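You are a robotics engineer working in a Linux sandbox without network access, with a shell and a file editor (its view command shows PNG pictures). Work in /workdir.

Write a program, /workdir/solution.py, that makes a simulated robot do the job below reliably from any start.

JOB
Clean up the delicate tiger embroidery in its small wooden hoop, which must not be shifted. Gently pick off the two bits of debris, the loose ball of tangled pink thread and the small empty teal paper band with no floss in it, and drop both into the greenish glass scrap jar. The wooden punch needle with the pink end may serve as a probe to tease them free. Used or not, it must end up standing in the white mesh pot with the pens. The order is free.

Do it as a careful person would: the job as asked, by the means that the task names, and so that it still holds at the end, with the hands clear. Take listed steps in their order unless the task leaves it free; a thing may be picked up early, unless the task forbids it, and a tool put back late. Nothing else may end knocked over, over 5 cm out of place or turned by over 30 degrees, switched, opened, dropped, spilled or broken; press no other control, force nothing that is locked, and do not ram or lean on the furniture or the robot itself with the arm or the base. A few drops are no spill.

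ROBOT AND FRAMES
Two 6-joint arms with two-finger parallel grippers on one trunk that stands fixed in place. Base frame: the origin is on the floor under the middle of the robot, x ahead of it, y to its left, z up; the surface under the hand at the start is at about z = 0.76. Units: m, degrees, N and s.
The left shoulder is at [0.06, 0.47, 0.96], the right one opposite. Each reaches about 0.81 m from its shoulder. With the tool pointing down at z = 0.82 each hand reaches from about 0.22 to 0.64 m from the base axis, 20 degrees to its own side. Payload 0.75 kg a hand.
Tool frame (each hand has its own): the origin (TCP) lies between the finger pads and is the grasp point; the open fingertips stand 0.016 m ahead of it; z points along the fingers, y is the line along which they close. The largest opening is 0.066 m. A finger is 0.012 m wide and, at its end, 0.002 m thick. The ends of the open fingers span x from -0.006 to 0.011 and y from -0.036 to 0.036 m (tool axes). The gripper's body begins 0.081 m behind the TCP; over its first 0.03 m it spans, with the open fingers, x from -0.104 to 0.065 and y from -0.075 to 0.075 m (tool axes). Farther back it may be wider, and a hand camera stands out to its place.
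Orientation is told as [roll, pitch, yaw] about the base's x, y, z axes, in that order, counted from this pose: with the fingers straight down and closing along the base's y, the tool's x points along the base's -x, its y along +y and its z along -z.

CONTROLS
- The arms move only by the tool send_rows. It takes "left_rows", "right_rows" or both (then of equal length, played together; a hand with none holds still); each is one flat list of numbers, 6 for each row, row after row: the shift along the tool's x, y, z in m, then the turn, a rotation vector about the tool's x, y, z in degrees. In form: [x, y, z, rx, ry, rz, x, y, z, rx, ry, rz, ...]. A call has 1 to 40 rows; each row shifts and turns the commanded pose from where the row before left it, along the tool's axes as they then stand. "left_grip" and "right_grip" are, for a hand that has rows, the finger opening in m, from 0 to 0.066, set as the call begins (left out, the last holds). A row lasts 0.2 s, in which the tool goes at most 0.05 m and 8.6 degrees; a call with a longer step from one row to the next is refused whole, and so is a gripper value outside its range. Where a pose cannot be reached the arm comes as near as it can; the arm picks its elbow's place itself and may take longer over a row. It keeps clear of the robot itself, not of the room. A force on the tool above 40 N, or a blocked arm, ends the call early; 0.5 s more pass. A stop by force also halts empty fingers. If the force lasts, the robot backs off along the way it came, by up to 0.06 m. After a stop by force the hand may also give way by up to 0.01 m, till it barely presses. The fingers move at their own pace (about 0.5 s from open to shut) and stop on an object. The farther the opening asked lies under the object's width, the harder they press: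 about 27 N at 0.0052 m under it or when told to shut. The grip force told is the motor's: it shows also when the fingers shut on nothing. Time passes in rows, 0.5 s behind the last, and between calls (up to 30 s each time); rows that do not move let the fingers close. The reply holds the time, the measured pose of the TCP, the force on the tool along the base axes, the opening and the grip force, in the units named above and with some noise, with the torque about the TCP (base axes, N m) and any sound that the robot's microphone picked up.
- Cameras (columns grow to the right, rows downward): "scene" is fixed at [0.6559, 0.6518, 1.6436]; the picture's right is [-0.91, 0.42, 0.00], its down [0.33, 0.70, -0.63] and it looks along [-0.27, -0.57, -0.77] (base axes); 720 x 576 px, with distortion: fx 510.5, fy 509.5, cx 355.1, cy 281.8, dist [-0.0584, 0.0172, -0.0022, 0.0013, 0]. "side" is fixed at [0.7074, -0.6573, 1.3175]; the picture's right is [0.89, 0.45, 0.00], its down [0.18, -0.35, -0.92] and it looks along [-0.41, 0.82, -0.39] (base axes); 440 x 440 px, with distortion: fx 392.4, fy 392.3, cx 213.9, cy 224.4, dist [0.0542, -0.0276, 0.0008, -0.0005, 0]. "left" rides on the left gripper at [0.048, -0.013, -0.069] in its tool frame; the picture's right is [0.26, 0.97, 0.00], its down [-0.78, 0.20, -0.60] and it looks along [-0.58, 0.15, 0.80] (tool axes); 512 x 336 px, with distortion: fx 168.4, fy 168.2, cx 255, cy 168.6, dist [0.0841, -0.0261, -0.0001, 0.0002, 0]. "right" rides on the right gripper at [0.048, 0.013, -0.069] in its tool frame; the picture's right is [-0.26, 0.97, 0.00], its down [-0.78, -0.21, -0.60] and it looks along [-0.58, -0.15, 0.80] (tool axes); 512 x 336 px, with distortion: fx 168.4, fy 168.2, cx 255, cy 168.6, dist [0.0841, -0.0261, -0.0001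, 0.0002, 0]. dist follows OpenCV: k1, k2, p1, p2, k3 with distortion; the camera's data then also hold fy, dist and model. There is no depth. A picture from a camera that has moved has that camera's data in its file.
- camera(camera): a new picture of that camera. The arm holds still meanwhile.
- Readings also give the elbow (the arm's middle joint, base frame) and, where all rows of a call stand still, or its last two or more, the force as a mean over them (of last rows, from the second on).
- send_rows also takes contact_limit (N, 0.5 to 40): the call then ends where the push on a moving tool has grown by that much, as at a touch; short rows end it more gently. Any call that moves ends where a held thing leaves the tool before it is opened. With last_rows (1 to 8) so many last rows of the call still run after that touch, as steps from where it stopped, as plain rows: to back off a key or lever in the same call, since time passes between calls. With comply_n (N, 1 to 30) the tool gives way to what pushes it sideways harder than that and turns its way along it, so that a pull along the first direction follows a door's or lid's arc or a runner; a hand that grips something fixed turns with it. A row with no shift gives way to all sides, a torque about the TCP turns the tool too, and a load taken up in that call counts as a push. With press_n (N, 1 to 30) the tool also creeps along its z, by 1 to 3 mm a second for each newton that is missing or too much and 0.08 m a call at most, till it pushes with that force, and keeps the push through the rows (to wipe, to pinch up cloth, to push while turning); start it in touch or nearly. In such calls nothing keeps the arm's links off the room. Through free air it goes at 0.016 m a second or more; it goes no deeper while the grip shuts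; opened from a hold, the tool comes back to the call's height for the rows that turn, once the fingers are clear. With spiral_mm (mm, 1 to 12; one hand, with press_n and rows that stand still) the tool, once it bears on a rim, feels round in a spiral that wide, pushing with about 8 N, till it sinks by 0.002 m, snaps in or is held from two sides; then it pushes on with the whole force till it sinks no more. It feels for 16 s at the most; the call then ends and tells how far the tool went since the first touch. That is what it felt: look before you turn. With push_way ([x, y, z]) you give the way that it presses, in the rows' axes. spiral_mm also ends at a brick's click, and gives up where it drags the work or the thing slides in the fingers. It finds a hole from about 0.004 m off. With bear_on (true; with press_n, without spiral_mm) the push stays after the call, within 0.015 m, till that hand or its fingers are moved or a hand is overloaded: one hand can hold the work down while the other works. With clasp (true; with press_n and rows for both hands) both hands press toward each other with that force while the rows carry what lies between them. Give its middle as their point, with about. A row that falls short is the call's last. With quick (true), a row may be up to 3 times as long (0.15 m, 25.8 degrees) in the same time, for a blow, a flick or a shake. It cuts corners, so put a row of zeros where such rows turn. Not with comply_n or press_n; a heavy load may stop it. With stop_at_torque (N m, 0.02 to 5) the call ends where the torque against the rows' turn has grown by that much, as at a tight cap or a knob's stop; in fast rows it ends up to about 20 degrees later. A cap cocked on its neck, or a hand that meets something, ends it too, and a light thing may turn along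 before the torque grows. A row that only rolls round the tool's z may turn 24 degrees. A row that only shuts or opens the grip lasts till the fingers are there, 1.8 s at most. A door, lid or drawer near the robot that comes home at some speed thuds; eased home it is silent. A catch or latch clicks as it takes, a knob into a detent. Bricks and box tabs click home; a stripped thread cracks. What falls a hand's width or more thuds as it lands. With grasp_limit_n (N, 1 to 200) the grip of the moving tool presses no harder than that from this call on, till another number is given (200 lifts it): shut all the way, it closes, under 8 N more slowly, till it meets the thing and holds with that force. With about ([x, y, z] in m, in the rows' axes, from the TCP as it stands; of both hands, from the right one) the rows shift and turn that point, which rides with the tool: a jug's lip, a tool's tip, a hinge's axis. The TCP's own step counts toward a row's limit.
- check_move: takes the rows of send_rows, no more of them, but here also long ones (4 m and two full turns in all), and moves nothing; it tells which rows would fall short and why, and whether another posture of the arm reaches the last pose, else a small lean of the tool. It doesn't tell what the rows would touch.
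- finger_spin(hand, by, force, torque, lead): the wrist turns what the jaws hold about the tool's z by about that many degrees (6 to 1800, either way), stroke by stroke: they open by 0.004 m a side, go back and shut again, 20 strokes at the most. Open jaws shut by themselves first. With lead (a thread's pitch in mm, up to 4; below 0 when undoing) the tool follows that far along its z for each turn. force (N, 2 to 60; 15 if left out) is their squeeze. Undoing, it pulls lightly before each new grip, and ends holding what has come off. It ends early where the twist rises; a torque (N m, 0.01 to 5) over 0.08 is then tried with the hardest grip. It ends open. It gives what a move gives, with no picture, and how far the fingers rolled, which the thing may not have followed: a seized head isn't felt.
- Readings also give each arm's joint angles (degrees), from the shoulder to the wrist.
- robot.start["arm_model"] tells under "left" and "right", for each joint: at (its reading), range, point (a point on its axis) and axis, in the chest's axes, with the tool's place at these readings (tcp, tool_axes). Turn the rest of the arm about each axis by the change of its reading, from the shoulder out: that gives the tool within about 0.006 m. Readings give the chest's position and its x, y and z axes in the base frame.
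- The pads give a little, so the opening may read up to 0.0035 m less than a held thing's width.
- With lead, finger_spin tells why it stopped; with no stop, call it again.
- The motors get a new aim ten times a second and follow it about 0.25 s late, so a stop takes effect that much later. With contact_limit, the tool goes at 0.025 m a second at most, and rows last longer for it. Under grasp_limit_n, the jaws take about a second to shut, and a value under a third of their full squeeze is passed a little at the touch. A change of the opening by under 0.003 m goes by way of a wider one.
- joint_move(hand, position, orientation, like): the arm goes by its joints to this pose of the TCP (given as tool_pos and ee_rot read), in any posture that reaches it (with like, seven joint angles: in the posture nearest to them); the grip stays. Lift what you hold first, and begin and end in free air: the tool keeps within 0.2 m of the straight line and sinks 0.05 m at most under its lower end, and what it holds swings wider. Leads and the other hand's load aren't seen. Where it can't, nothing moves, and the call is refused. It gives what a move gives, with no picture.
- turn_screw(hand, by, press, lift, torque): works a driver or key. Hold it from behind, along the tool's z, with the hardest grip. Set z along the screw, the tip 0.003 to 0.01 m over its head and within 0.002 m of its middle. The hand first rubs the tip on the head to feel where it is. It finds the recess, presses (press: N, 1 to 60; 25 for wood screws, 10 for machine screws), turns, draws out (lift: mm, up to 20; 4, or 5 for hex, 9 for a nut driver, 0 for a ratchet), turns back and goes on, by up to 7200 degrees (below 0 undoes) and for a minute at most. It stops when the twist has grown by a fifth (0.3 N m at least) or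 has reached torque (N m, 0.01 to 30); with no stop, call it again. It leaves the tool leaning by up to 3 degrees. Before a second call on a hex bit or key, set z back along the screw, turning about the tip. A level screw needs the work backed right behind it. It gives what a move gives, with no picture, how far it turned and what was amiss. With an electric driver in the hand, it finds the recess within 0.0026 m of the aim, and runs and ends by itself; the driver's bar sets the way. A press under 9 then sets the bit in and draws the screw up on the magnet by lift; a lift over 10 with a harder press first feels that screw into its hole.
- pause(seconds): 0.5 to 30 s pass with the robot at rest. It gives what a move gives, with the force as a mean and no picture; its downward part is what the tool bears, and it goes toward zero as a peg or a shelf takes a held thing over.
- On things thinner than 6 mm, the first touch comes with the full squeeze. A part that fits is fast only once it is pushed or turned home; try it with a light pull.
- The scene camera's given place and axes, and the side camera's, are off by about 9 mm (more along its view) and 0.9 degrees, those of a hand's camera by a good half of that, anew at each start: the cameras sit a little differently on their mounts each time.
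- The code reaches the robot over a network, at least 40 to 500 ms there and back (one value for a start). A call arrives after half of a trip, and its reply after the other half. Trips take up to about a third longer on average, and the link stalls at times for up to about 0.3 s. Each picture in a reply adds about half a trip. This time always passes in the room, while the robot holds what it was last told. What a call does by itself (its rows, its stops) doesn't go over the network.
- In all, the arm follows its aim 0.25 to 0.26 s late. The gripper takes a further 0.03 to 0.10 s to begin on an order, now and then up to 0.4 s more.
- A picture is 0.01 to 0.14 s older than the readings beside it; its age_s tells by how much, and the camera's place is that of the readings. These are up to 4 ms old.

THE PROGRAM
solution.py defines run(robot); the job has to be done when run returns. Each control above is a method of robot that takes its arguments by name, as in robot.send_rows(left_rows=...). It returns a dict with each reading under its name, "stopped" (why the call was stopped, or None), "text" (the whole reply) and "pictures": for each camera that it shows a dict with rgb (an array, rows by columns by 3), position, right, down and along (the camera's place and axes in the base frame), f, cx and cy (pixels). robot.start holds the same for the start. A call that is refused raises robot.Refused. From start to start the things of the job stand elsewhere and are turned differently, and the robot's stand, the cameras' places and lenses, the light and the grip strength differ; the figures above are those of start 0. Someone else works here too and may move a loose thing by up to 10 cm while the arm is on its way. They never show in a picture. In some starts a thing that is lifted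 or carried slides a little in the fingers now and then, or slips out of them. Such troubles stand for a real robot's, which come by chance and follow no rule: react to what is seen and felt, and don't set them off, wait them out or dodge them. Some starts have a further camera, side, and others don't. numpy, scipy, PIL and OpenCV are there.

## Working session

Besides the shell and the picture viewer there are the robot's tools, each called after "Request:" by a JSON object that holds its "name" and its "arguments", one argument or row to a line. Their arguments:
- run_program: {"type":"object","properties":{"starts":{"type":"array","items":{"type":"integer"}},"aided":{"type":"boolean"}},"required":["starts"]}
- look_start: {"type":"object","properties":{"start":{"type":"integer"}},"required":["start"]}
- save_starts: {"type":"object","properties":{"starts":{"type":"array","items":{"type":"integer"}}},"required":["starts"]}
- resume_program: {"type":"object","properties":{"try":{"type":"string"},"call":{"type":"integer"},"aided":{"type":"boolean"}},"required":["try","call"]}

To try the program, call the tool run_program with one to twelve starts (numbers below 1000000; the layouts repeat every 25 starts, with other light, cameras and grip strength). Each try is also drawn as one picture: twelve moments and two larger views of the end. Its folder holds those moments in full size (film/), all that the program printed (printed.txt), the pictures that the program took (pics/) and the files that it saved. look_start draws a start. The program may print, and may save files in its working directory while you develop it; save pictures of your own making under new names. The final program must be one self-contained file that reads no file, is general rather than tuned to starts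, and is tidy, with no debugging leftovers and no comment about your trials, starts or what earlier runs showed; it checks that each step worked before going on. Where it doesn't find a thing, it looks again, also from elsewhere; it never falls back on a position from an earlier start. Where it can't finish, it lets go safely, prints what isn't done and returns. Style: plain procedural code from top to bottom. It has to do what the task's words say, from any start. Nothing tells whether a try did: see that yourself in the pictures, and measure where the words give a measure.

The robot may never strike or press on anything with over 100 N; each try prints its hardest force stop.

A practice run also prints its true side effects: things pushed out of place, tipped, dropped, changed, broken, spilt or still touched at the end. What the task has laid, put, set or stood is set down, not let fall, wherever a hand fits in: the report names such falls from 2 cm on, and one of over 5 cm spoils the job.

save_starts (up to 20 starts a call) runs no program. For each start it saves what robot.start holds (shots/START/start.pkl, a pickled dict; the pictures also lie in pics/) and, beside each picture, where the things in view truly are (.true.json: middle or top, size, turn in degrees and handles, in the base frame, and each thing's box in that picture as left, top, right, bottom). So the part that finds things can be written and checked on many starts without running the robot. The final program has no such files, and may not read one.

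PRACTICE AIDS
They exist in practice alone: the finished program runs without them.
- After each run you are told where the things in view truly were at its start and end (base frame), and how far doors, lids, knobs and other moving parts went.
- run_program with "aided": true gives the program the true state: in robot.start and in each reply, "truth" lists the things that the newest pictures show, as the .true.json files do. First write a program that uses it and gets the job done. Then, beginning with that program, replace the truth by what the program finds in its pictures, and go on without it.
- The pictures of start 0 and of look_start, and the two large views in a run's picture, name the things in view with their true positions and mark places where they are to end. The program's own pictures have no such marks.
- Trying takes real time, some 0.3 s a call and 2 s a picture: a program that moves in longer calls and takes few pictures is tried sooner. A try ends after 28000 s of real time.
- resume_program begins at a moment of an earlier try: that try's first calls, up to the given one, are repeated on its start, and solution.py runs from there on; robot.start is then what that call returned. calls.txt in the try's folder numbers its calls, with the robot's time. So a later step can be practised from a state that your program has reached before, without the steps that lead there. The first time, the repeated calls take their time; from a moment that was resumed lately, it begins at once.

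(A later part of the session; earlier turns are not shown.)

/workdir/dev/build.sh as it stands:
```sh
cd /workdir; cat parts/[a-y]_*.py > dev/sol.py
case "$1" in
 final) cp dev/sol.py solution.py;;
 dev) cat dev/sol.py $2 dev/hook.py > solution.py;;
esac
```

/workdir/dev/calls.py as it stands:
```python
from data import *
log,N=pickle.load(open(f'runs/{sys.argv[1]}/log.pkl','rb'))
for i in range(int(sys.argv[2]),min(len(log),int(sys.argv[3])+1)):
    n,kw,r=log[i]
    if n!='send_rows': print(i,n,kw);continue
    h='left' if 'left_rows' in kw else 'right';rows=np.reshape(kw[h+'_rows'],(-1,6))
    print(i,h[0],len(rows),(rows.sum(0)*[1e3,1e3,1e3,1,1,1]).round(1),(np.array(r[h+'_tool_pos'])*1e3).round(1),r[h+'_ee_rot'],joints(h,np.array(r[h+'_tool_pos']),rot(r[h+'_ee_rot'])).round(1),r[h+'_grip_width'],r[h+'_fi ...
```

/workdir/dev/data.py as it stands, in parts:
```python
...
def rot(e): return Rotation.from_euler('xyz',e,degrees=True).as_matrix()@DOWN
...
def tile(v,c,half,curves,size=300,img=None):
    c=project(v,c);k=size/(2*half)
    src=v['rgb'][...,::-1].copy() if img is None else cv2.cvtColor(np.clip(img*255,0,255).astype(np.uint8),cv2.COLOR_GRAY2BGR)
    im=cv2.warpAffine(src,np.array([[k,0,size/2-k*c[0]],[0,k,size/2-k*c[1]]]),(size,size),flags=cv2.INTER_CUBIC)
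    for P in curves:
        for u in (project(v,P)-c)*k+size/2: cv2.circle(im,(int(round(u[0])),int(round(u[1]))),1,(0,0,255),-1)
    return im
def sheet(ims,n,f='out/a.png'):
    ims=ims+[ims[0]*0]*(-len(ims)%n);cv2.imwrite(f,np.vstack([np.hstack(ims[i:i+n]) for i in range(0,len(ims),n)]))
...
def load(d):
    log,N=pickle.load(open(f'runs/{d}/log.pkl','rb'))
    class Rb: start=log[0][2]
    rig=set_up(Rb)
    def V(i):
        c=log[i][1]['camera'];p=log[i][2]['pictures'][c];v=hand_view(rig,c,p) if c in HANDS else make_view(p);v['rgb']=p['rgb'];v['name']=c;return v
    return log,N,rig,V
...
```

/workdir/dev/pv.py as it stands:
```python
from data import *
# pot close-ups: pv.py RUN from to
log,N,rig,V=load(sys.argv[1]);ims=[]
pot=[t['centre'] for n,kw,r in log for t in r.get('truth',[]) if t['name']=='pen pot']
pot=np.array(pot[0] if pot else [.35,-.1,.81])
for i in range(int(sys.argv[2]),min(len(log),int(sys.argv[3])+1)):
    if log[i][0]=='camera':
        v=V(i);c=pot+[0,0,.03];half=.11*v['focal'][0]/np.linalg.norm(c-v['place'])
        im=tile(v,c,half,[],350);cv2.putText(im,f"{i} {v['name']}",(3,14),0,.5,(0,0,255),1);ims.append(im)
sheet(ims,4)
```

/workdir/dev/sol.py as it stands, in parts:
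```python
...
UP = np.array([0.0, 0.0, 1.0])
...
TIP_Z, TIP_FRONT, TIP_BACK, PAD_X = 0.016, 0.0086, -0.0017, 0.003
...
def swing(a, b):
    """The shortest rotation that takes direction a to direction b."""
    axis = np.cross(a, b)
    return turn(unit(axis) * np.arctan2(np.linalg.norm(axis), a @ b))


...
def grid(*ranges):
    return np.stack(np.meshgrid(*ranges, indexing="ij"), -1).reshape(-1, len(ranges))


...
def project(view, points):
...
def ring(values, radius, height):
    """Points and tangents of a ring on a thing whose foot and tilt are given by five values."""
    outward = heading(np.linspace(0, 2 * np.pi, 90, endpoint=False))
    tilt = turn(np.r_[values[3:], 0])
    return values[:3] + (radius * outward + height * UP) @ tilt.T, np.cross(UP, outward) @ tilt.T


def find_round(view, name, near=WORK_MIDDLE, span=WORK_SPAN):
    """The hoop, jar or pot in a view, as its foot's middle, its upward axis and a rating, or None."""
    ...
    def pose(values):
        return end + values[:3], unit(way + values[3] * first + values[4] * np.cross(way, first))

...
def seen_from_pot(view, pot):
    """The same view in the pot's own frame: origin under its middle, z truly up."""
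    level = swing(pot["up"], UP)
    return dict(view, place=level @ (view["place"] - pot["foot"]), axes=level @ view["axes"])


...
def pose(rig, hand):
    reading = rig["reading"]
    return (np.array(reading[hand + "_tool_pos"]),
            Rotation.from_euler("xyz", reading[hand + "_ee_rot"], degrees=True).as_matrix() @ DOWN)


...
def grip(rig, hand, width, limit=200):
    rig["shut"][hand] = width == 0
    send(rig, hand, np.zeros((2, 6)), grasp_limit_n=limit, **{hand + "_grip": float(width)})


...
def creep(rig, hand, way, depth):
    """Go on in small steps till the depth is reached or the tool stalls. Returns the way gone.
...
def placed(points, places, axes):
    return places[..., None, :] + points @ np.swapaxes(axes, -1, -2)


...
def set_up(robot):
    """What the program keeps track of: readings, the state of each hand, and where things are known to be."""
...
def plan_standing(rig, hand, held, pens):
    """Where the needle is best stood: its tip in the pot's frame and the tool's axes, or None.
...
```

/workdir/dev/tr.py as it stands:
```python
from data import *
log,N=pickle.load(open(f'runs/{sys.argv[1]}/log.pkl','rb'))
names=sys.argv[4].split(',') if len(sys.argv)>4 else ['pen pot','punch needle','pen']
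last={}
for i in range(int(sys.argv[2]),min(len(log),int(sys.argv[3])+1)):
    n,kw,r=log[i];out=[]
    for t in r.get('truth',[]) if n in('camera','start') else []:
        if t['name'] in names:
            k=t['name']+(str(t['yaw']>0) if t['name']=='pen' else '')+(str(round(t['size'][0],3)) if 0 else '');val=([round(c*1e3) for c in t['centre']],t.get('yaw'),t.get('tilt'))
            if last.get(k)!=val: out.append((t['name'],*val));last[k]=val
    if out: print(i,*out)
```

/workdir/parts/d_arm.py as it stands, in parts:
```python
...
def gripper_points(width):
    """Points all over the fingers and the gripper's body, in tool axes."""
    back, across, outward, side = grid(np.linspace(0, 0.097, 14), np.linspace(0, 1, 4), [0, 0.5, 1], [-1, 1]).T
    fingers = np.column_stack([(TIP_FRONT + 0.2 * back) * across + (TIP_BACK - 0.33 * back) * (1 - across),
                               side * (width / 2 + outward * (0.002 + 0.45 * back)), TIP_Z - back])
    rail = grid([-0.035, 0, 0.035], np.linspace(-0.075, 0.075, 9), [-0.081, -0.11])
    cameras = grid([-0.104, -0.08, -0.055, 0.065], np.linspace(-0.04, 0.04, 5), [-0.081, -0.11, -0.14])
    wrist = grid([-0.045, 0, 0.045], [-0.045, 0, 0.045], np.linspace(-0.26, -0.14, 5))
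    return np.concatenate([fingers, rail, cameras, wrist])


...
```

Request:
{"name": "resume_program", "arguments": {
  "try": "022_start6",
  "call": 263,
  "aided": true
}}

```text
start 6: the program ran to its end; ended at 448 s after 26 calls; force stops 0; side effects: pen black was pushed out of place; picture: runs/023_start6/film.png
truly, at the start (base frame, m): thread tangle middle [0.654, 0.37, 0.781], turned 67.0 degrees; scrap jar middle [0.306, 0.171, 0.803], turned 68.0 degrees; empty skein band middle [0.646, 0.329, 0.775], turned -90.0 degrees; punch needle middle [0.414, 0.02, 0.769], turned -90.0 degrees; pen pot middle [0.35, -0.1, 0.809], turned -90.0 degrees; tiger embroidery hoop middle [0.664, 0.351, 0.767], turned -90.0 degrees; pen middle [0.343, -0.09, 0.823], turned 71.0 degrees; pen middle [0.35, -0.107, 0.823], turned -109.0 degrees; thread tangle middle [0.289, 0.169, 0.772], turned 68.0 degrees; thread tangle middle [0.312, 0.187, 0.772], turned 68.0 degrees; linen cloth middle [0.636, 0.384, 0.764]; practice hoop middle [0.59, -0.048, 0.765], turned -70.0 degrees; floss cone middle [0.565, -0.22, 0.824], turned -90.0 degrees; hoop thumb screw middle [0.721, 0.375, 0.769], turned to -0.0 degrees (shut -360.0, open 360.0); butter floss skein middle [0.692, 0.504, 0.766], turned -90.0 degrees
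truly, at the end (base frame, m): thread tangle middle [0.322, 0.157, 0.776], turned 60.0 degrees; scrap jar middle [0.306, 0.171, 0.803], turned 68.0 degrees; empty skein band middle [0.308, 0.158, 0.767], turned -90.0 degrees; punch needle middle [0.367, -0.107, 0.819], turned -167.0 degrees; pen pot middle [0.357, -0.101, 0.809], turned -101.0 degrees; tiger embroidery hoop middle [0.664, 0.351, 0.767], turned -90.0 degrees; pen middle [0.355, -0.107, 0.823], turned -116.0 degrees; pen middle [0.351, -0.091, 0.823], turned 64.0 degrees; floss cone middle [0.565, -0.22, 0.824], turned -90.0 degrees; winder chuck middle [0.565, -0.33, 0.806], turned to 0.0 degrees (shut 0.0, open 360.0); winder crank middle [0.534, -0.43, 0.823], turned to 0.0 degrees (shut 0.0, open 360.0); thread tangle middle [0.313, 0.187, 0.772], turned 69.0 degrees; thread tangle middle [0.288, 0.169, 0.772], turned 67.0 degrees; practice hoop middle [0.59, -0.048, 0.765], turned -70.0 degrees; linen cloth middle [0.636, 0.384, 0.764]
truly, parts that move: hoop thumb screw turns from -360 (shut) to 360 (open) degrees: -0 at the start, -0 to -0 on the way, 0 at the end; winder crank turns from 0 (shut) to 360 (open) degrees: 0 at the start, 0 to 0 on the way, 0 at the end; winder chuck turns from 0 (shut) to 360 (open) degrees: 0 at the start, 0 to 0 on the way, 0 at the end; practice hoop screw turns from -360 (shut) to 0 (open) degrees: 0 at the start, 0 to 0 on the way, 0 at the end
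start [('pen pot', [0.35, -0.1, 0.809], -90.0), ('pen', [0.35, -0.107, 0.823], -109.0), ('pen', [0.343, -0.09, 0.823], 71.0)]
(0, 0) [('pen pot', [0.357, -0.101, 0.809], -101.0), ('pen', [0.357, -0.108, 0.823], -113.0), ('pen', [0.353, -0.091, 0.823], 61.0)]
(1, 0) [('pen pot', [0.357, -0.101, 0.809], -101.0), ('pen', [0.351, -0.091, 0.823], 64.0), ('pen', [0.355, -0.107, 0.823], -116.0)]
(1, 8) [('pen pot', [0.357, -0.101, 0.809], -101.0), ('pen', [0.351, -0.091, 0.823], 64.0), ('pen', [0.355, -0.107, 0.823], -116.0)]
(2, 0) [('pen pot', [0.357, -0.101, 0.809], -101.0), ('pen', [0.351, -0.091, 0.823], 64.0), ('pen', [0.355, -0.107, 0.823], -116.0)]
(2, 8) [('pen pot', [0.357, -0.101, 0.809], -101.0), ('pen', [0.351, -0.091, 0.823], 64.0), ('pen', [0.355, -0.107, 0.823], -116.0)]
(3, 0) [('pen pot', [0.357, -0.101, 0.809], -101.0), ('pen', [0.355, -0.107, 0.823], -116.0), ('pen', [0.351, -0.091, 0.823], 64.0)]
(3, 8) [('pen pot', [0.357, -0.101, 0.809], -101.0), ('pen', [0.355, -0.107, 0.823], -116.0), ('pen', [0.351, -0.091, 0.823], 64.0)]
(3, 16) [('pen pot', [0.357, -0.101, 0.809], -101.0), ('pen', [0.355, -0.107, 0.823], -116.0), ('pen', [0.351, -0.091, 0.823], 64.0)]
(3, 24) [('pen pot', [0.357, -0.101, 0.809], -101.0), ('pen', [0.355, -0.107, 0.823], -116.0), ('pen', [0.351, -0.091, 0.823], 64.0)]
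(3, 32) [('pen pot', [0.357, -0.101, 0.809], -101.0), ('pen', [0.355, -0.107, 0.823], -116.0), ('pen', [0.351, -0.091, 0.823], 64.0)]
(4, 0) [('pen pot', [0.357, -0.101, 0.809], -101.0), ('pen', [0.355, -0.107, 0.823], -116.0), ('pen', [0.351, -0.091, 0.823], 64.0)]
```

```bash
cd /workdir && python3 dev/tr.py 023_start6 0 8 'punch needle,pen pot'; python3 dev/pv.py 023_start6 0 7; python3 dev/calls.py 023_start6 0 5 | cut -c1-170; python3 - <<'E'
import pickle
log,N=pickle.load(open('/workdir/runs/023_start6/log.pkl','rb'))
print(log[2][2]['text'][:1200]);print([t for t in log[3][2]['truth'] if t['name'] in('punch needle','pen pot')]);print([t for t in log[1][2]['truth'] if t['name'] in('punch needle',)])
E
```

```text
0 ('punch needle', [364, -113, 835], -115.0, 7) ('pen pot', [350, -100, 809], -90.0, 0)
3 ('punch needle', [373, -116, 827], -125.0, 11) ('pen pot', [357, -101, 809], -101.0, 0)
5 ('punch needle', [367, -107, 819], -167.0, 31)
0 start {}
1 camera {'camera': 'side'}
2 l 2 [0. 0. 0. 0. 0. 0.] [388.5 -84.  872.1] [16.5, 79.4, 171.7] [-72.3  28.5  69.9 113.2  51.8  41.4] 0.0255 0.0 
3 camera {'camera': 'side'}
4 l 8 [ 27.9   2.4 -34.2  -0.1   1.   -1.5] [362.7 -70.5 882.3] [15.4, 79.2, 170.5] [-74.7  32.9  76.6 112.5  54.2  39.8] 0.0255 0.0 
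5 camera {'camera': 'side'}
time: 420.1
left_tool_pos: [0.3885, -0.084, 0.8721]
left_ee_rot: [16.5, 79.4, 171.7]
left_ft_force: [-0.6, -0.3, 1.8]
left_mean force: [-0.11, -2.4, 2.19]
left_moment: [-0.1, -0.28, 0.33]
left_grip_width: 0.0255
left_finger_force: 0.0
left_joint angles: [72.3, 50.4, 0.0, 81.0, -113.3, 51.9, -41.4]
left_elbow: [0.1393, 0.2143, 1.107]
right_tool_pos: [0.2797, -0.2253, 1.0071]
right_ee_rot: [5.0, -34.0, 63.7]
right_ft_force: [7.1, 3.8, 0.3]
right_mean force: [7.85, 4.43, 0.57]
right_moment: [-0.14, 0.1, 0.14]
right_grip_width: 0.066
right_finger_force: 0.1
right_joint angles: [36.5, -21.7, 0.0, 128.9, 26.9, 47.2, -42.7]
right_elbow: [0.0172, -0.5032, 1.262]
left joints allow a turn about the tool's z of: [130.0, -210.0]
chest position: [0.0001, -0.0001, 0.9602]
chest axes: [[1.0, 0.0, 0.0], [0.0, 1.0, 0.0], [0.0, 0.0, 1.0]]
[{'name': 'punch needle', 'centre': [0.373, -0.116, 0.827], 'size': [0.019, 0.019, 0.128], 'yaw': -125.0, 'tilt': 11, 'foot_top_z': [0.762, 0.892], 'handles': [[0.375, -0.117, 0.838]]}, {'name': 'pen pot', 'centre': [0.357, -0.101, 0.809], 'size': [0.08, 0.08, 0.098], 'yaw': -101.0, 'tilt': 0, 'foot_top_z': [0.76, 0.858]}]
[{'name': 'punch needle', 'centre': [0.364, -0.113, 0.835], 'size': [0.019, 0.019, 0.128], 'yaw': -115.0, 'tilt': 7, 'foot_top_z': [0.77, 0.899], 'handles': [[0.365, -0.114, 0.846]]}]
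```

View /workdir/out/a.png

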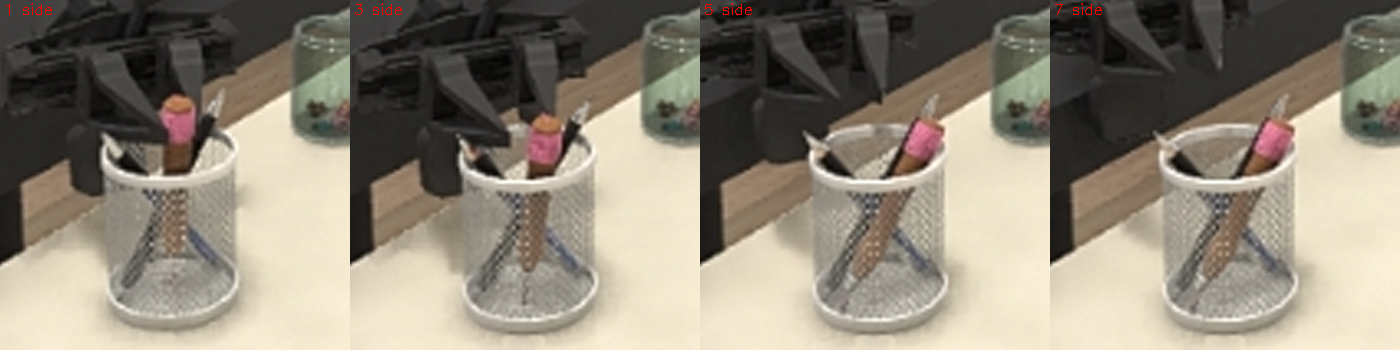

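```bash
cd /workdir && cat > dev/main3.py <<'E'


def run(robot):
    rig = set_up(robot); h = "left"
    rig["lead"][h] = np.array([-0.1, -0.5, 0.2, 0.15, 0.25, -0.15])
    def show(tag):
        r = robot.camera(camera="side")
        print(tag, pose(rig, h)[0], [(t["name"], t["centre"], t.get("yaw"), t.get("foot_top_z")[0]) for t in r["truth"] if t["name"] in ("pen pot", "punch needle")])
    creep(rig, h, -UP, 0.006)
    show("lowered")
    grip(rig, h, 0.026)
    show("released")
    robot.pause(seconds=3)
    show("later")
E
sh dev/build.sh dev dev/main3.py
```

```text
(no output)
```

Request:
{"name": "resume_program", "arguments": {
  "try": "022_start6",
  "call": 263,
  "aided": true
}}

```text
start 6: the program ran to its end; ended at 433 s after 14 calls; force stops 0; side effects: pen blue was pushed out of place; pen black was pushed out of place; picture: runs/024_start6/film.png
truly, at the start (base frame, m): thread tangle middle [0.654, 0.37, 0.781], turned 67.0 degrees; scrap jar middle [0.306, 0.171, 0.803], turned 68.0 degrees; empty skein band middle [0.646, 0.329, 0.775], turned -90.0 degrees; punch needle middle [0.414, 0.02, 0.769], turned -90.0 degrees; pen pot middle [0.35, -0.1, 0.809], turned -90.0 degrees; tiger embroidery hoop middle [0.664, 0.351, 0.767], turned -90.0 degrees; pen middle [0.343, -0.09, 0.823], turned 71.0 degrees; pen middle [0.35, -0.107, 0.823], turned -109.0 degrees; thread tangle middle [0.289, 0.169, 0.772], turned 68.0 degrees; thread tangle middle [0.312, 0.187, 0.772], turned 68.0 degrees; linen cloth middle [0.636, 0.384, 0.764]; practice hoop middle [0.59, -0.048, 0.765], turned -70.0 degrees; floss cone middle [0.565, -0.22, 0.824], turned -90.0 degrees; hoop thumb screw middle [0.721, 0.375, 0.769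], turned to -0.0 degrees (shut -360.0, open 360.0); butter floss skein middle [0.692, 0.504, 0.766], turned -90.0 degrees
truly, at the end (base frame, m): thread tangle middle [0.322, 0.157, 0.776], turned 60.0 degrees; scrap jar middle [0.306, 0.171, 0.803], turned 68.0 degrees; empty skein band middle [0.308, 0.158, 0.767], turned -90.0 degrees; punch needle middle [0.377, -0.122, 0.819], turned -177.0 degrees; pen pot middle [0.37, -0.112, 0.809], turned -117.0 degrees; tiger embroidery hoop middle [0.664, 0.351, 0.767], turned -90.0 degrees; pen middle [0.368, -0.1, 0.823], turned 45.0 degrees; pen middle [0.366, -0.117, 0.823], turned -129.0 degrees; floss cone middle [0.565, -0.22, 0.824], turned -90.0 degrees; practice hoop middle [0.59, -0.048, 0.765], turned -70.0 degrees; winder chuck middle [0.565, -0.33, 0.806], turned to 0.0 degrees (shut 0.0, open 360.0); thread tangle middle [0.288, 0.169, 0.772], turned 67.0 degrees; thread tangle middle [0.313, 0.187, 0.772], turned 69.0 degrees; practice hoop screw middle [0.667, -0.027, 0.765], turned to 0.0 degrees (shut -360.0, open 0.0); empty spool middle [0.68, -0.205, 0.78], turned -90.0 degrees; empty spool middle [0.665, -0.25, 0.78], turned -90.0 degrees
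truly, parts that move: hoop thumb screw turns from -360 (shut) to 360 (open) degrees: -0 at the start, -0 to -0 on the way, -0 at the end; winder chuck turns from 0 (shut) to 360 (open) degrees: 0 at the start, 0 to 0 on the way, 0 at the end; practice hoop screw turns from -360 (shut) to 0 (open) degrees: 0 at the start, 0 to 0 on the way, 0 at the end
lowered [ 0.3892 -0.0855  0.8709] [('punch needle', [0.364, -0.115, 0.833], -115.0, 0.768), ('pen pot', [0.35, -0.101, 0.809], -90.0, 0.76)]
released [ 0.3894 -0.0841  0.8687] [('punch needle', [0.377, -0.122, 0.819], -177.0, 0.757), ('pen pot', [0.37, -0.112, 0.809], -117.0, 0.76)]
later [ 0.3894 -0.0841  0.8687] [('punch needle', [0.377, -0.122, 0.819], -177.0, 0.757), ('pen pot', [0.37, -0.112, 0.809], -117.0, 0.76)]
```

```bash
cd /workdir && cat > dev/t17.py <<'E'
from data import *
log,N,rig,V=load('022_start6');ims=[]
for i in (259,261,262,263):
    v=V(i);c=np.array([.35,-.1,.865]);half=.085*v['focal'][0]/np.linalg.norm(c-v['place'])
    v['rgb']=(255*(v['rgb']/255.)**.6).astype(np.uint8);ims.append(tile(v,c,half,[],500))
log,N,rig,V=load('024_start6')
for i in [i for i in range(len(log)) if log[i][0]=='camera'][:2]:
    v=V(i);c=np.array([.35,-.1,.865]);half=.085*v['focal'][0]/np.linalg.norm(c-v['place'])
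    v['rgb']=(255*(v['rgb']/255.)**.6).astype(np.uint8);ims.append(tile(v,c,half,[],500))
sheet(ims,3)
E
python3 dev/t17.py; python3 dev/calls.py 024_start6 0 12 | cut -c1-150
```

```text
0 start {}
1 l 2 [-2.9 -0.2  0.5  0.   0.   0. ] [389.2 -83.8 873. ] [16.6, 79.3, 172.1] [-72.3  28.5  69.6 112.7  51.9  41.8] 0.0175 23.6 
2 l 2 [-2.7 -0.1  0.5  0.   0.   0. ] [388.8 -84.  870.8] [16.3, 79.6, 171.8] [-72.4  28.1  69.5 113.1  52.2  41.5] 0.0175 23.8 
3 l 2 [-1.6 -0.1  0.3  0.   0.   0. ] [388.9 -84.5 870.9] [16.3, 79.8, 171.8] [-72.4  27.9  69.4 113.2  52.4  41.5] 0.0175 23.7 
4 l 2 [-1.7 -0.1  0.3  0.   0.   0. ] [389.1 -84.9 871.2] [16.3, 80.1, 171.7] [-72.4  27.8  69.3 113.6  52.5  41.3] 0.0175 24.1 
5 l 2 [-1.8 -0.1  0.3  0.   0.   0. ] [389.2 -85.3 871.3] [16.1, 80.3, 171.4] [-72.4  27.7  69.2 113.8  52.6  41.3] 0.0175 24.3 
6 l 2 [15.7  1.4 -1.9 -0.1  0.4 -0.5] [389.2 -85.5 870.9] [13.4, 80.0, 168.6] [-72.3  27.9  69.2 113.5  52.2  42. ] 0.0176 24.3 
7 camera {'camera': 'side'}
8 l 2 [0. 0. 0. 0. 0. 0.] [389.4 -84.1 868.7] [15.8, 79.5, 171.2] [-72.3  27.8  69.4 113.2  52.1  41.4] 0.0258 0.0 
9 camera {'camera': 'side'}
10 pause {'seconds': 3}
11 camera {'camera': 'side'}
```

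View /workdir/out/a.png

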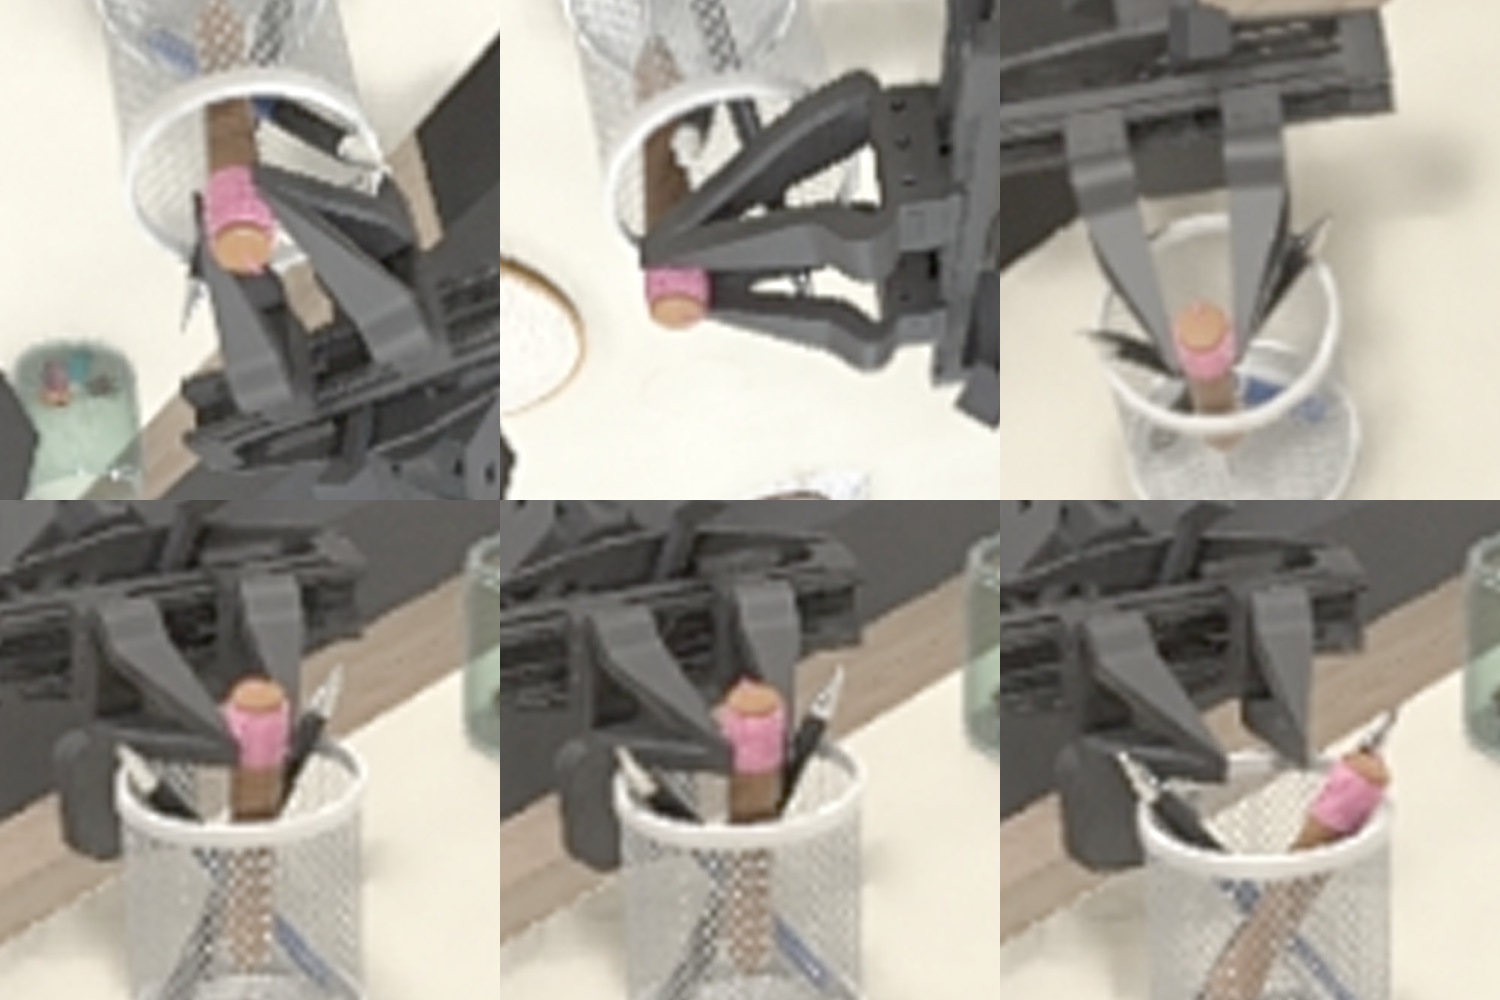

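```bash
cd /workdir && cat > dev/t18.py <<'E'
from data import *
log,N,rig,V=load('022_start6');ims=[]
held=[n for n in N if n[1]=='in hand'][-1][2]
for call,idx in ((263,(259,261,262,263)),(249,(245,247,248,249))):
    nd=[n for n in N if n[1]=='held' and n[0]==call][0][2]
    r=[l[2] for l in log[:call] if 'left_tool_pos' in l[2]][-1]
    R=rot(r['left_ee_rot']);R=swing(R@held['way'],nd['way'])@R;p=nd['end']-R@held['end']
    print(p,R)
    for i in idx[:3]:
        v=V(i);pot=find_round(v,'pot',np.array([.35,-.1,.76]),.1)
        if not pot: continue
        v=seen_from_pot(v,pot);c=p-0.04*R[:,2];half=.085*v['focal'][0]/np.linalg.norm(c-v['place'])
        v['rgb']=(255*(v['rgb']/255.)**.6).astype(np.uint8)
        back,ac,ou,side=grid(np.linspace(0,.097,50),[0,1],[0,1],[-1,1]).T
        F=np.column_stack([(TIP_FRONT+.2*back)*ac+(TIP_BACK-.33*back)*(1-ac),side*(.0175/2+ou*(.002+.45*back)),TIP_Z-back])
        ims.append(tile(v,c,half,[placed(F,p,R),ring(np.zeros(5),.04,.098)[0]],500))
sheet(ims,3)
E
python3 dev/t18.py
```

```text
[ 0.0084 -0.0101  0.1232] [[ 0.1803 -0.4146  0.892 ]
 [-0.0708 -0.91   -0.4086]
 [ 0.9811  0.0105 -0.1935]]
[ 0.0205 -0.0157  0.2242] [[ 0.1841 -0.4175  0.8898]
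 [-0.0862 -0.9087 -0.4086]
 [ 0.9791 -0.0015 -0.2033]]
```

View /workdir/out/a.png

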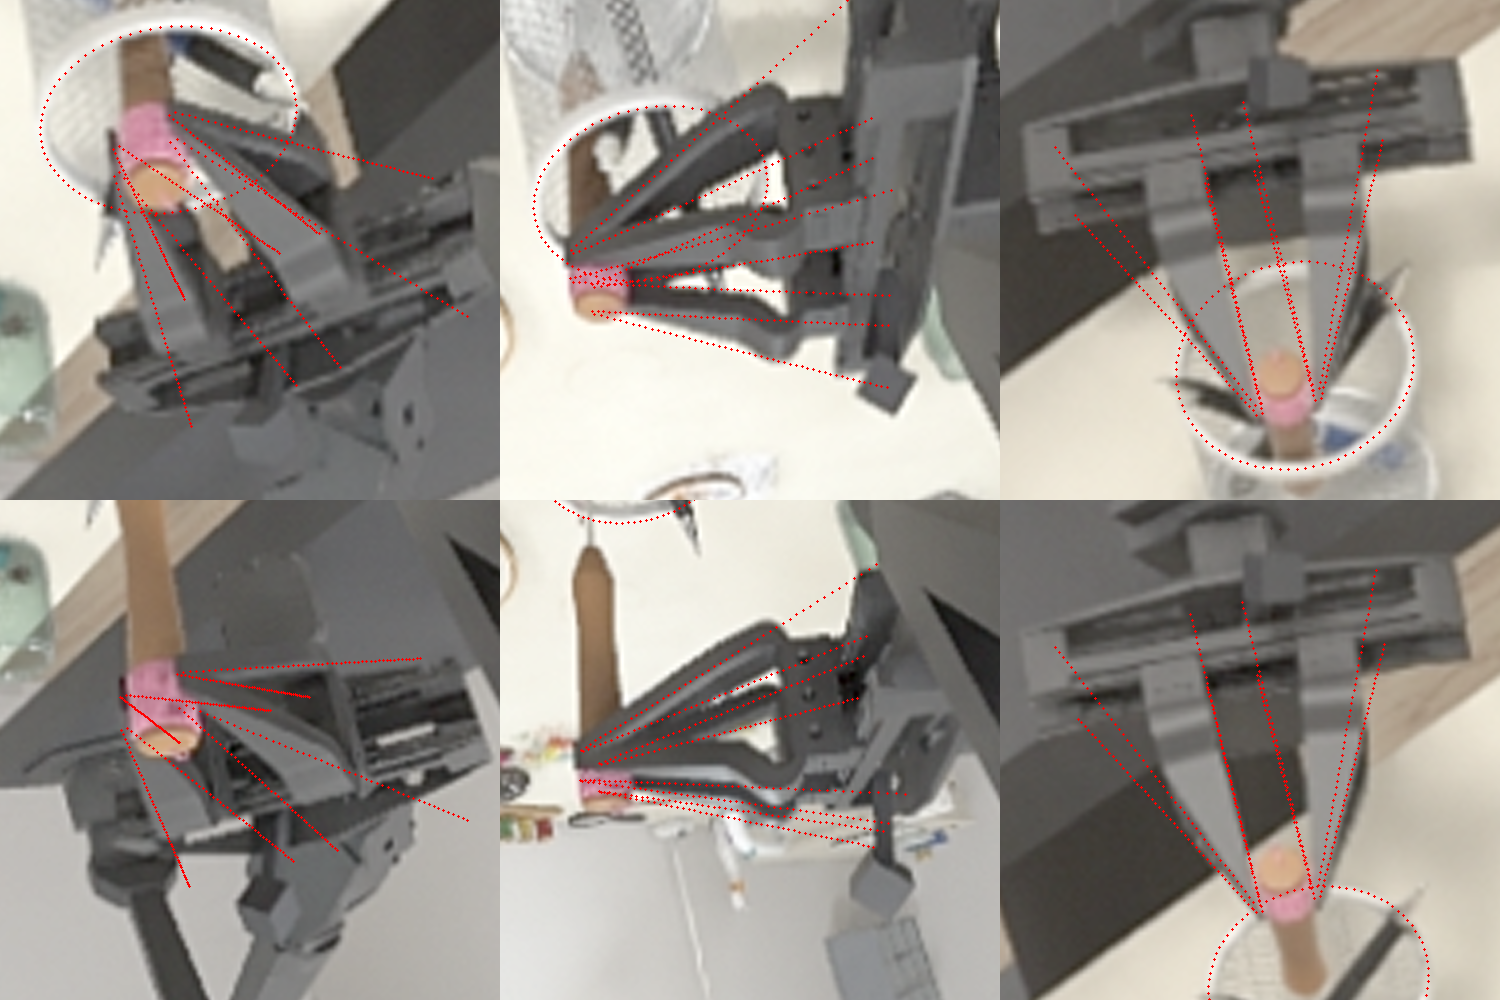

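```bash
cd /workdir && cat > dev/t19.py <<'E'
from data import *
log,N,rig,V=load('022_start6');ims=[];rays=[]
held=[n for n in N if n[1]=='in hand'][-1][2]
PX={259:(327,140),261:(272,85),245:(324,157),247:(268,121)}
for call,idx in ((263,(259,261,263)),(249,(245,247,249))):
    nd=[n for n in N if n[1]=='held' and n[0]==call][0][2]
    r=[l[2] for l in log[:call] if 'left_tool_pos' in l[2]][-1]
    R=rot(r['left_ee_rot']);R=swing(R@held['way'],nd['way'])@R;p=nd['end']-R@held['end']
    for i in idx:
        v=V(i);pot=find_round(v,'pot',np.array([.35,-.1,.76]),.1)
        v=seen_from_pot(v,pot);c=p-0.04*R[:,2];half=.085*v['focal'][0]/np.linalg.norm(c-v['place'])
        if i in PX: rays.append((v,p,R,project(v,c)+(np.array(PX[i])-250)*2*half/500))
        v['rgb']=(255*(v['rgb']/255.)**.6).astype(np.uint8)
        back,ac,ou,side=grid(np.linspace(0,.068,40),[0,1],[0,1],[-1,1]).T
        F=np.column_stack([(TIP_FRONT+.24*back)*ac+(TIP_BACK-.52*back)*(1-ac),side*(.0175/2+ou*(.002+.32*back)),TIP_Z-back])
        ims.append(tile(v,c,half,[placed(F,p,R)],500))
s=least_squares(lambda x:np.concatenate([project(v,p+R@x)-u for v,p,R,u in rays]),[-.03,.03,-.05]);print(s.x,s.fun)
sheet(ims,3)
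E
python3 dev/t19.py
```

```text
[-0.0336  0.0287 -0.0506] [ 0.5154  3.4231 -1.4661 -0.0742 -0.1256 -1.9278  0.1936 -0.3333]
```

View /workdir/out/a.png

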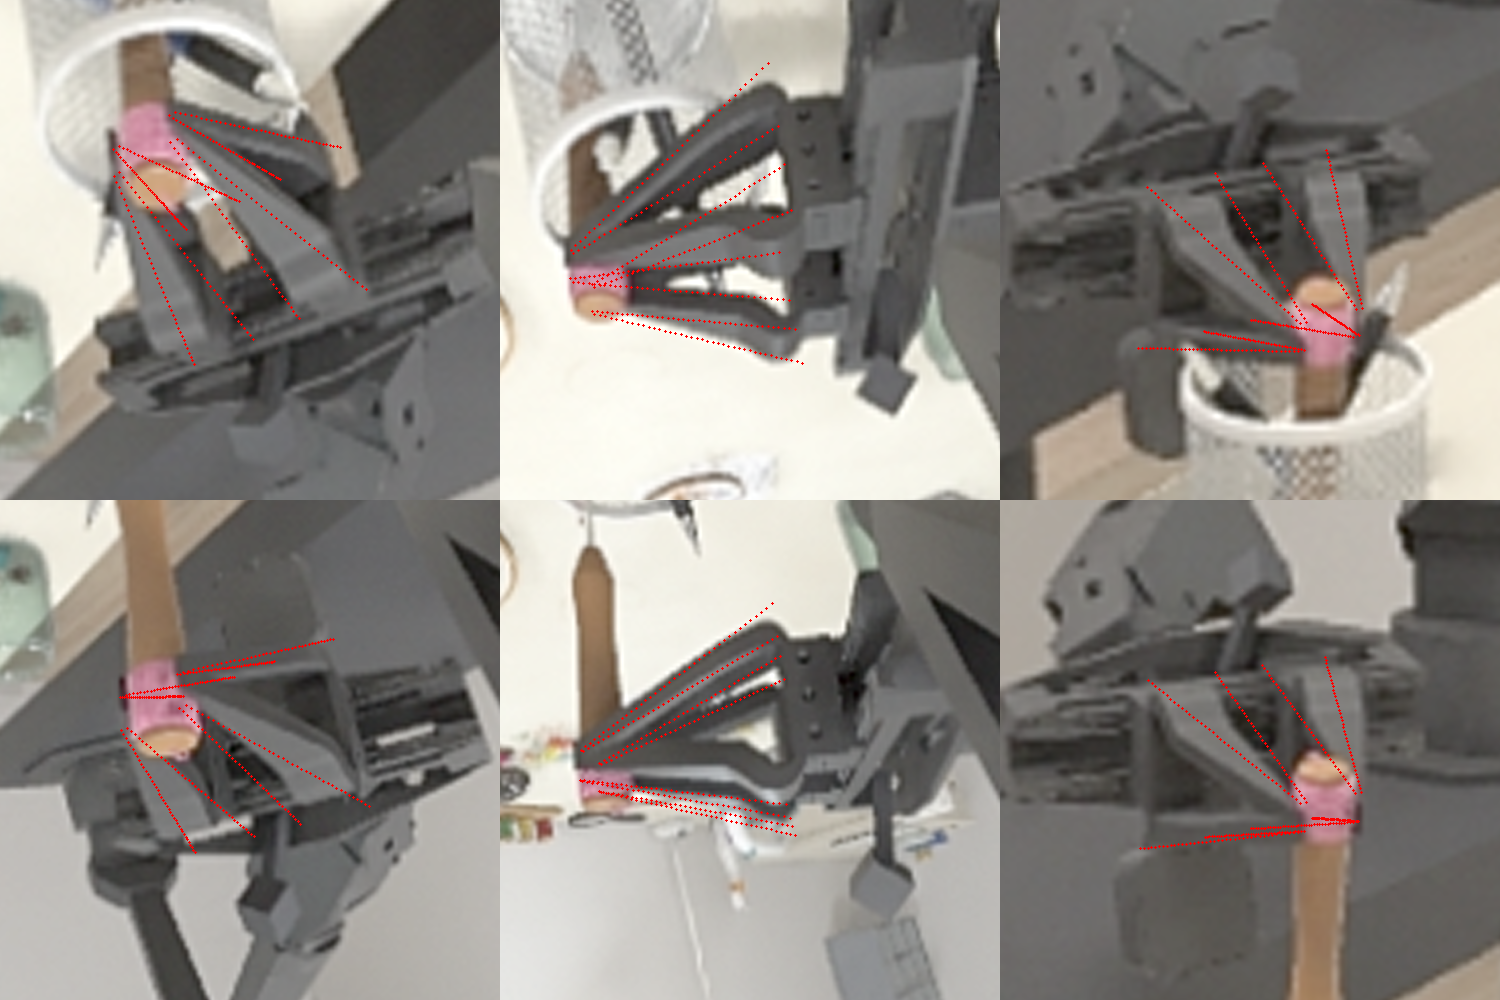

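```bash
cd /workdir && python3 - <<'E'
p='parts/d_arm.py';s=open(p).read()
a=s.index('    back, across, outward, side = grid');b=s.index('    rail = grid')
s=s[:a]+'''    back, across, outward, side = grid(np.linspace(0, 0.097, 20), np.linspace(0, 1, 4), [0, 0.5, 1], [-1, 1]).T
    taper = np.minimum(back, 0.066)
    fingers = np.column_stack([(TIP_FRONT + 0.24 * taper) * across + (-0.004 - 0.46 * taper) * (1 - across),
                               side * (width / 2 + outward * (0.002 + 0.32 * taper)), TIP_Z - back])
'''+s[b:]
open(p,'w').write(s)
E
sh dev/build.sh; cat > dev/t20.py <<'E'
from data import *
pens=[(np.array([-0.0176,-0.0261,0.006]),np.array([0.0079,0.048,0.1244])),(np.array([0.0055,0.031,0.006]),np.array([-0.0152,-0.0463,0.1233]))]
rig={'known':{'pot':np.array([.35,-.1,.76]),'jar':np.array([.4,.15,.76])}}
sol.note=lambda *a:print('   ',a[1] and [np.round(x,4) for x in a[1]],end='\n')
for hand in ('left',):
  for slope in (-3,4,35):
    for h in (.008,.011,.014):
        for g in ((.011,.015) if slope<10 else (.003,)):
            sol.NEEDLE_GAP=g;s=np.radians(slope);way=np.array([-np.cos(s),0,np.sin(s)])
            print(hand,slope,h,g,end='')
            plan_standing(rig,hand,{'end':np.array([.003,0,.0102])-h*way,'way':way},pens)
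E
python3 dev/t20.py
```

```text
left -3 0.008 0.011    [np.float64(0.0059), array([ 0.006, -0.003,  0.013]), np.float64(0.0043), np.float64(0.0042), array([-15.,  12.]), np.float64(11.6115)]
left -3 0.008 0.015    [np.float64(0.0086), array([ 0.009, -0.006,  0.017]), np.float64(0.0059), np.float64(0.0058), array([-20.,   9.]), np.float64(13.5436)]
left -3 0.011 0.011    [np.float64(0.0036), array([-0.   , -0.006,  0.013]), np.float64(0.0025), np.float64(0.0023), array([-25.,  15.]), np.float64(16.3611)]
left -3 0.011 0.015    [np.float64(0.0064), array([ 0.006, -0.006,  0.017]), np.float64(0.0046), np.float64(0.0043), array([-20.,  12.]), np.float64(13.8045)]
left -3 0.014 0.011    [np.float64(0.002), array([0.015, 0.024, 0.013]), np.float64(0.0018), np.float64(0.0012), array([-50.,   9.]), np.float64(10.8464)]
left -3 0.014 0.015    [np.float64(0.0046), array([ 0.006, -0.006,  0.017]), np.float64(0.0046), np.float64(0.0028), array([-20.,  12.]), np.float64(13.4844)]
left 4 0.008 0.011    [np.float64(0.0101), array([ 0.012, -0.006,  0.013]), np.float64(0.0066), np.float64(0.0068), array([-20.,   6.]), np.float64(15.9191)]
left 4 0.008 0.015    [np.float64(0.0106), array([ 0.012, -0.006,  0.017]), np.float64(0.0067), np.float64(0.0088), array([-20.,   6.]), np.float64(15.9191)]
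left 4 0.011 0.011    [np.float64(0.0082), array([ 0.012, -0.006,  0.013]), np.float64(0.0066), np.float64(0.0051), array([-20.,   6.]), np.float64(15.5674)]
left 4 0.011 0.015    [np.float64(0.0103), array([ 0.012, -0.006,  0.017]), np.float64(0.0067), np.float64(0.0074), array([-20.,   6.]), np.float64(15.5674)]
left 4 0.014 0.011    [np.float64(0.0072), array([ 0.009, -0.006,  0.013]), np.float64(0.0048), np.float64(0.0046), array([-20.,   9.]), np.float64(15.7646)]
left 4 0.014 0.015    [np.float64(0.0093), array([ 0.012, -0.006,  0.017]), np.float64(0.0067), np.float64(0.006), array([-20.,   6.]), np.float64(15.2127)]
left 35 0.008 0.003    [np.float64(0.0116), array([ 0.012, -0.003,  0.005]), np.float64(0.0063), np.float64(0.0143), array([-15.,   6.]), np.float64(19.252)]
left 35 0.011 0.003    [np.float64(0.0112), array([ 0.012, -0.003,  0.005]), np.float64(0.0063), np.float64(0.0127), array([-15.,   6.]), np.float64(19.0496)]
left 35 0.014 0.003    [np.float64(0.0109), array([ 0.012, -0.003,  0.005]), np.float64(0.0063), np.float64(0.0112), array([-15.,   6.]), np.float64(18.8427)]
```

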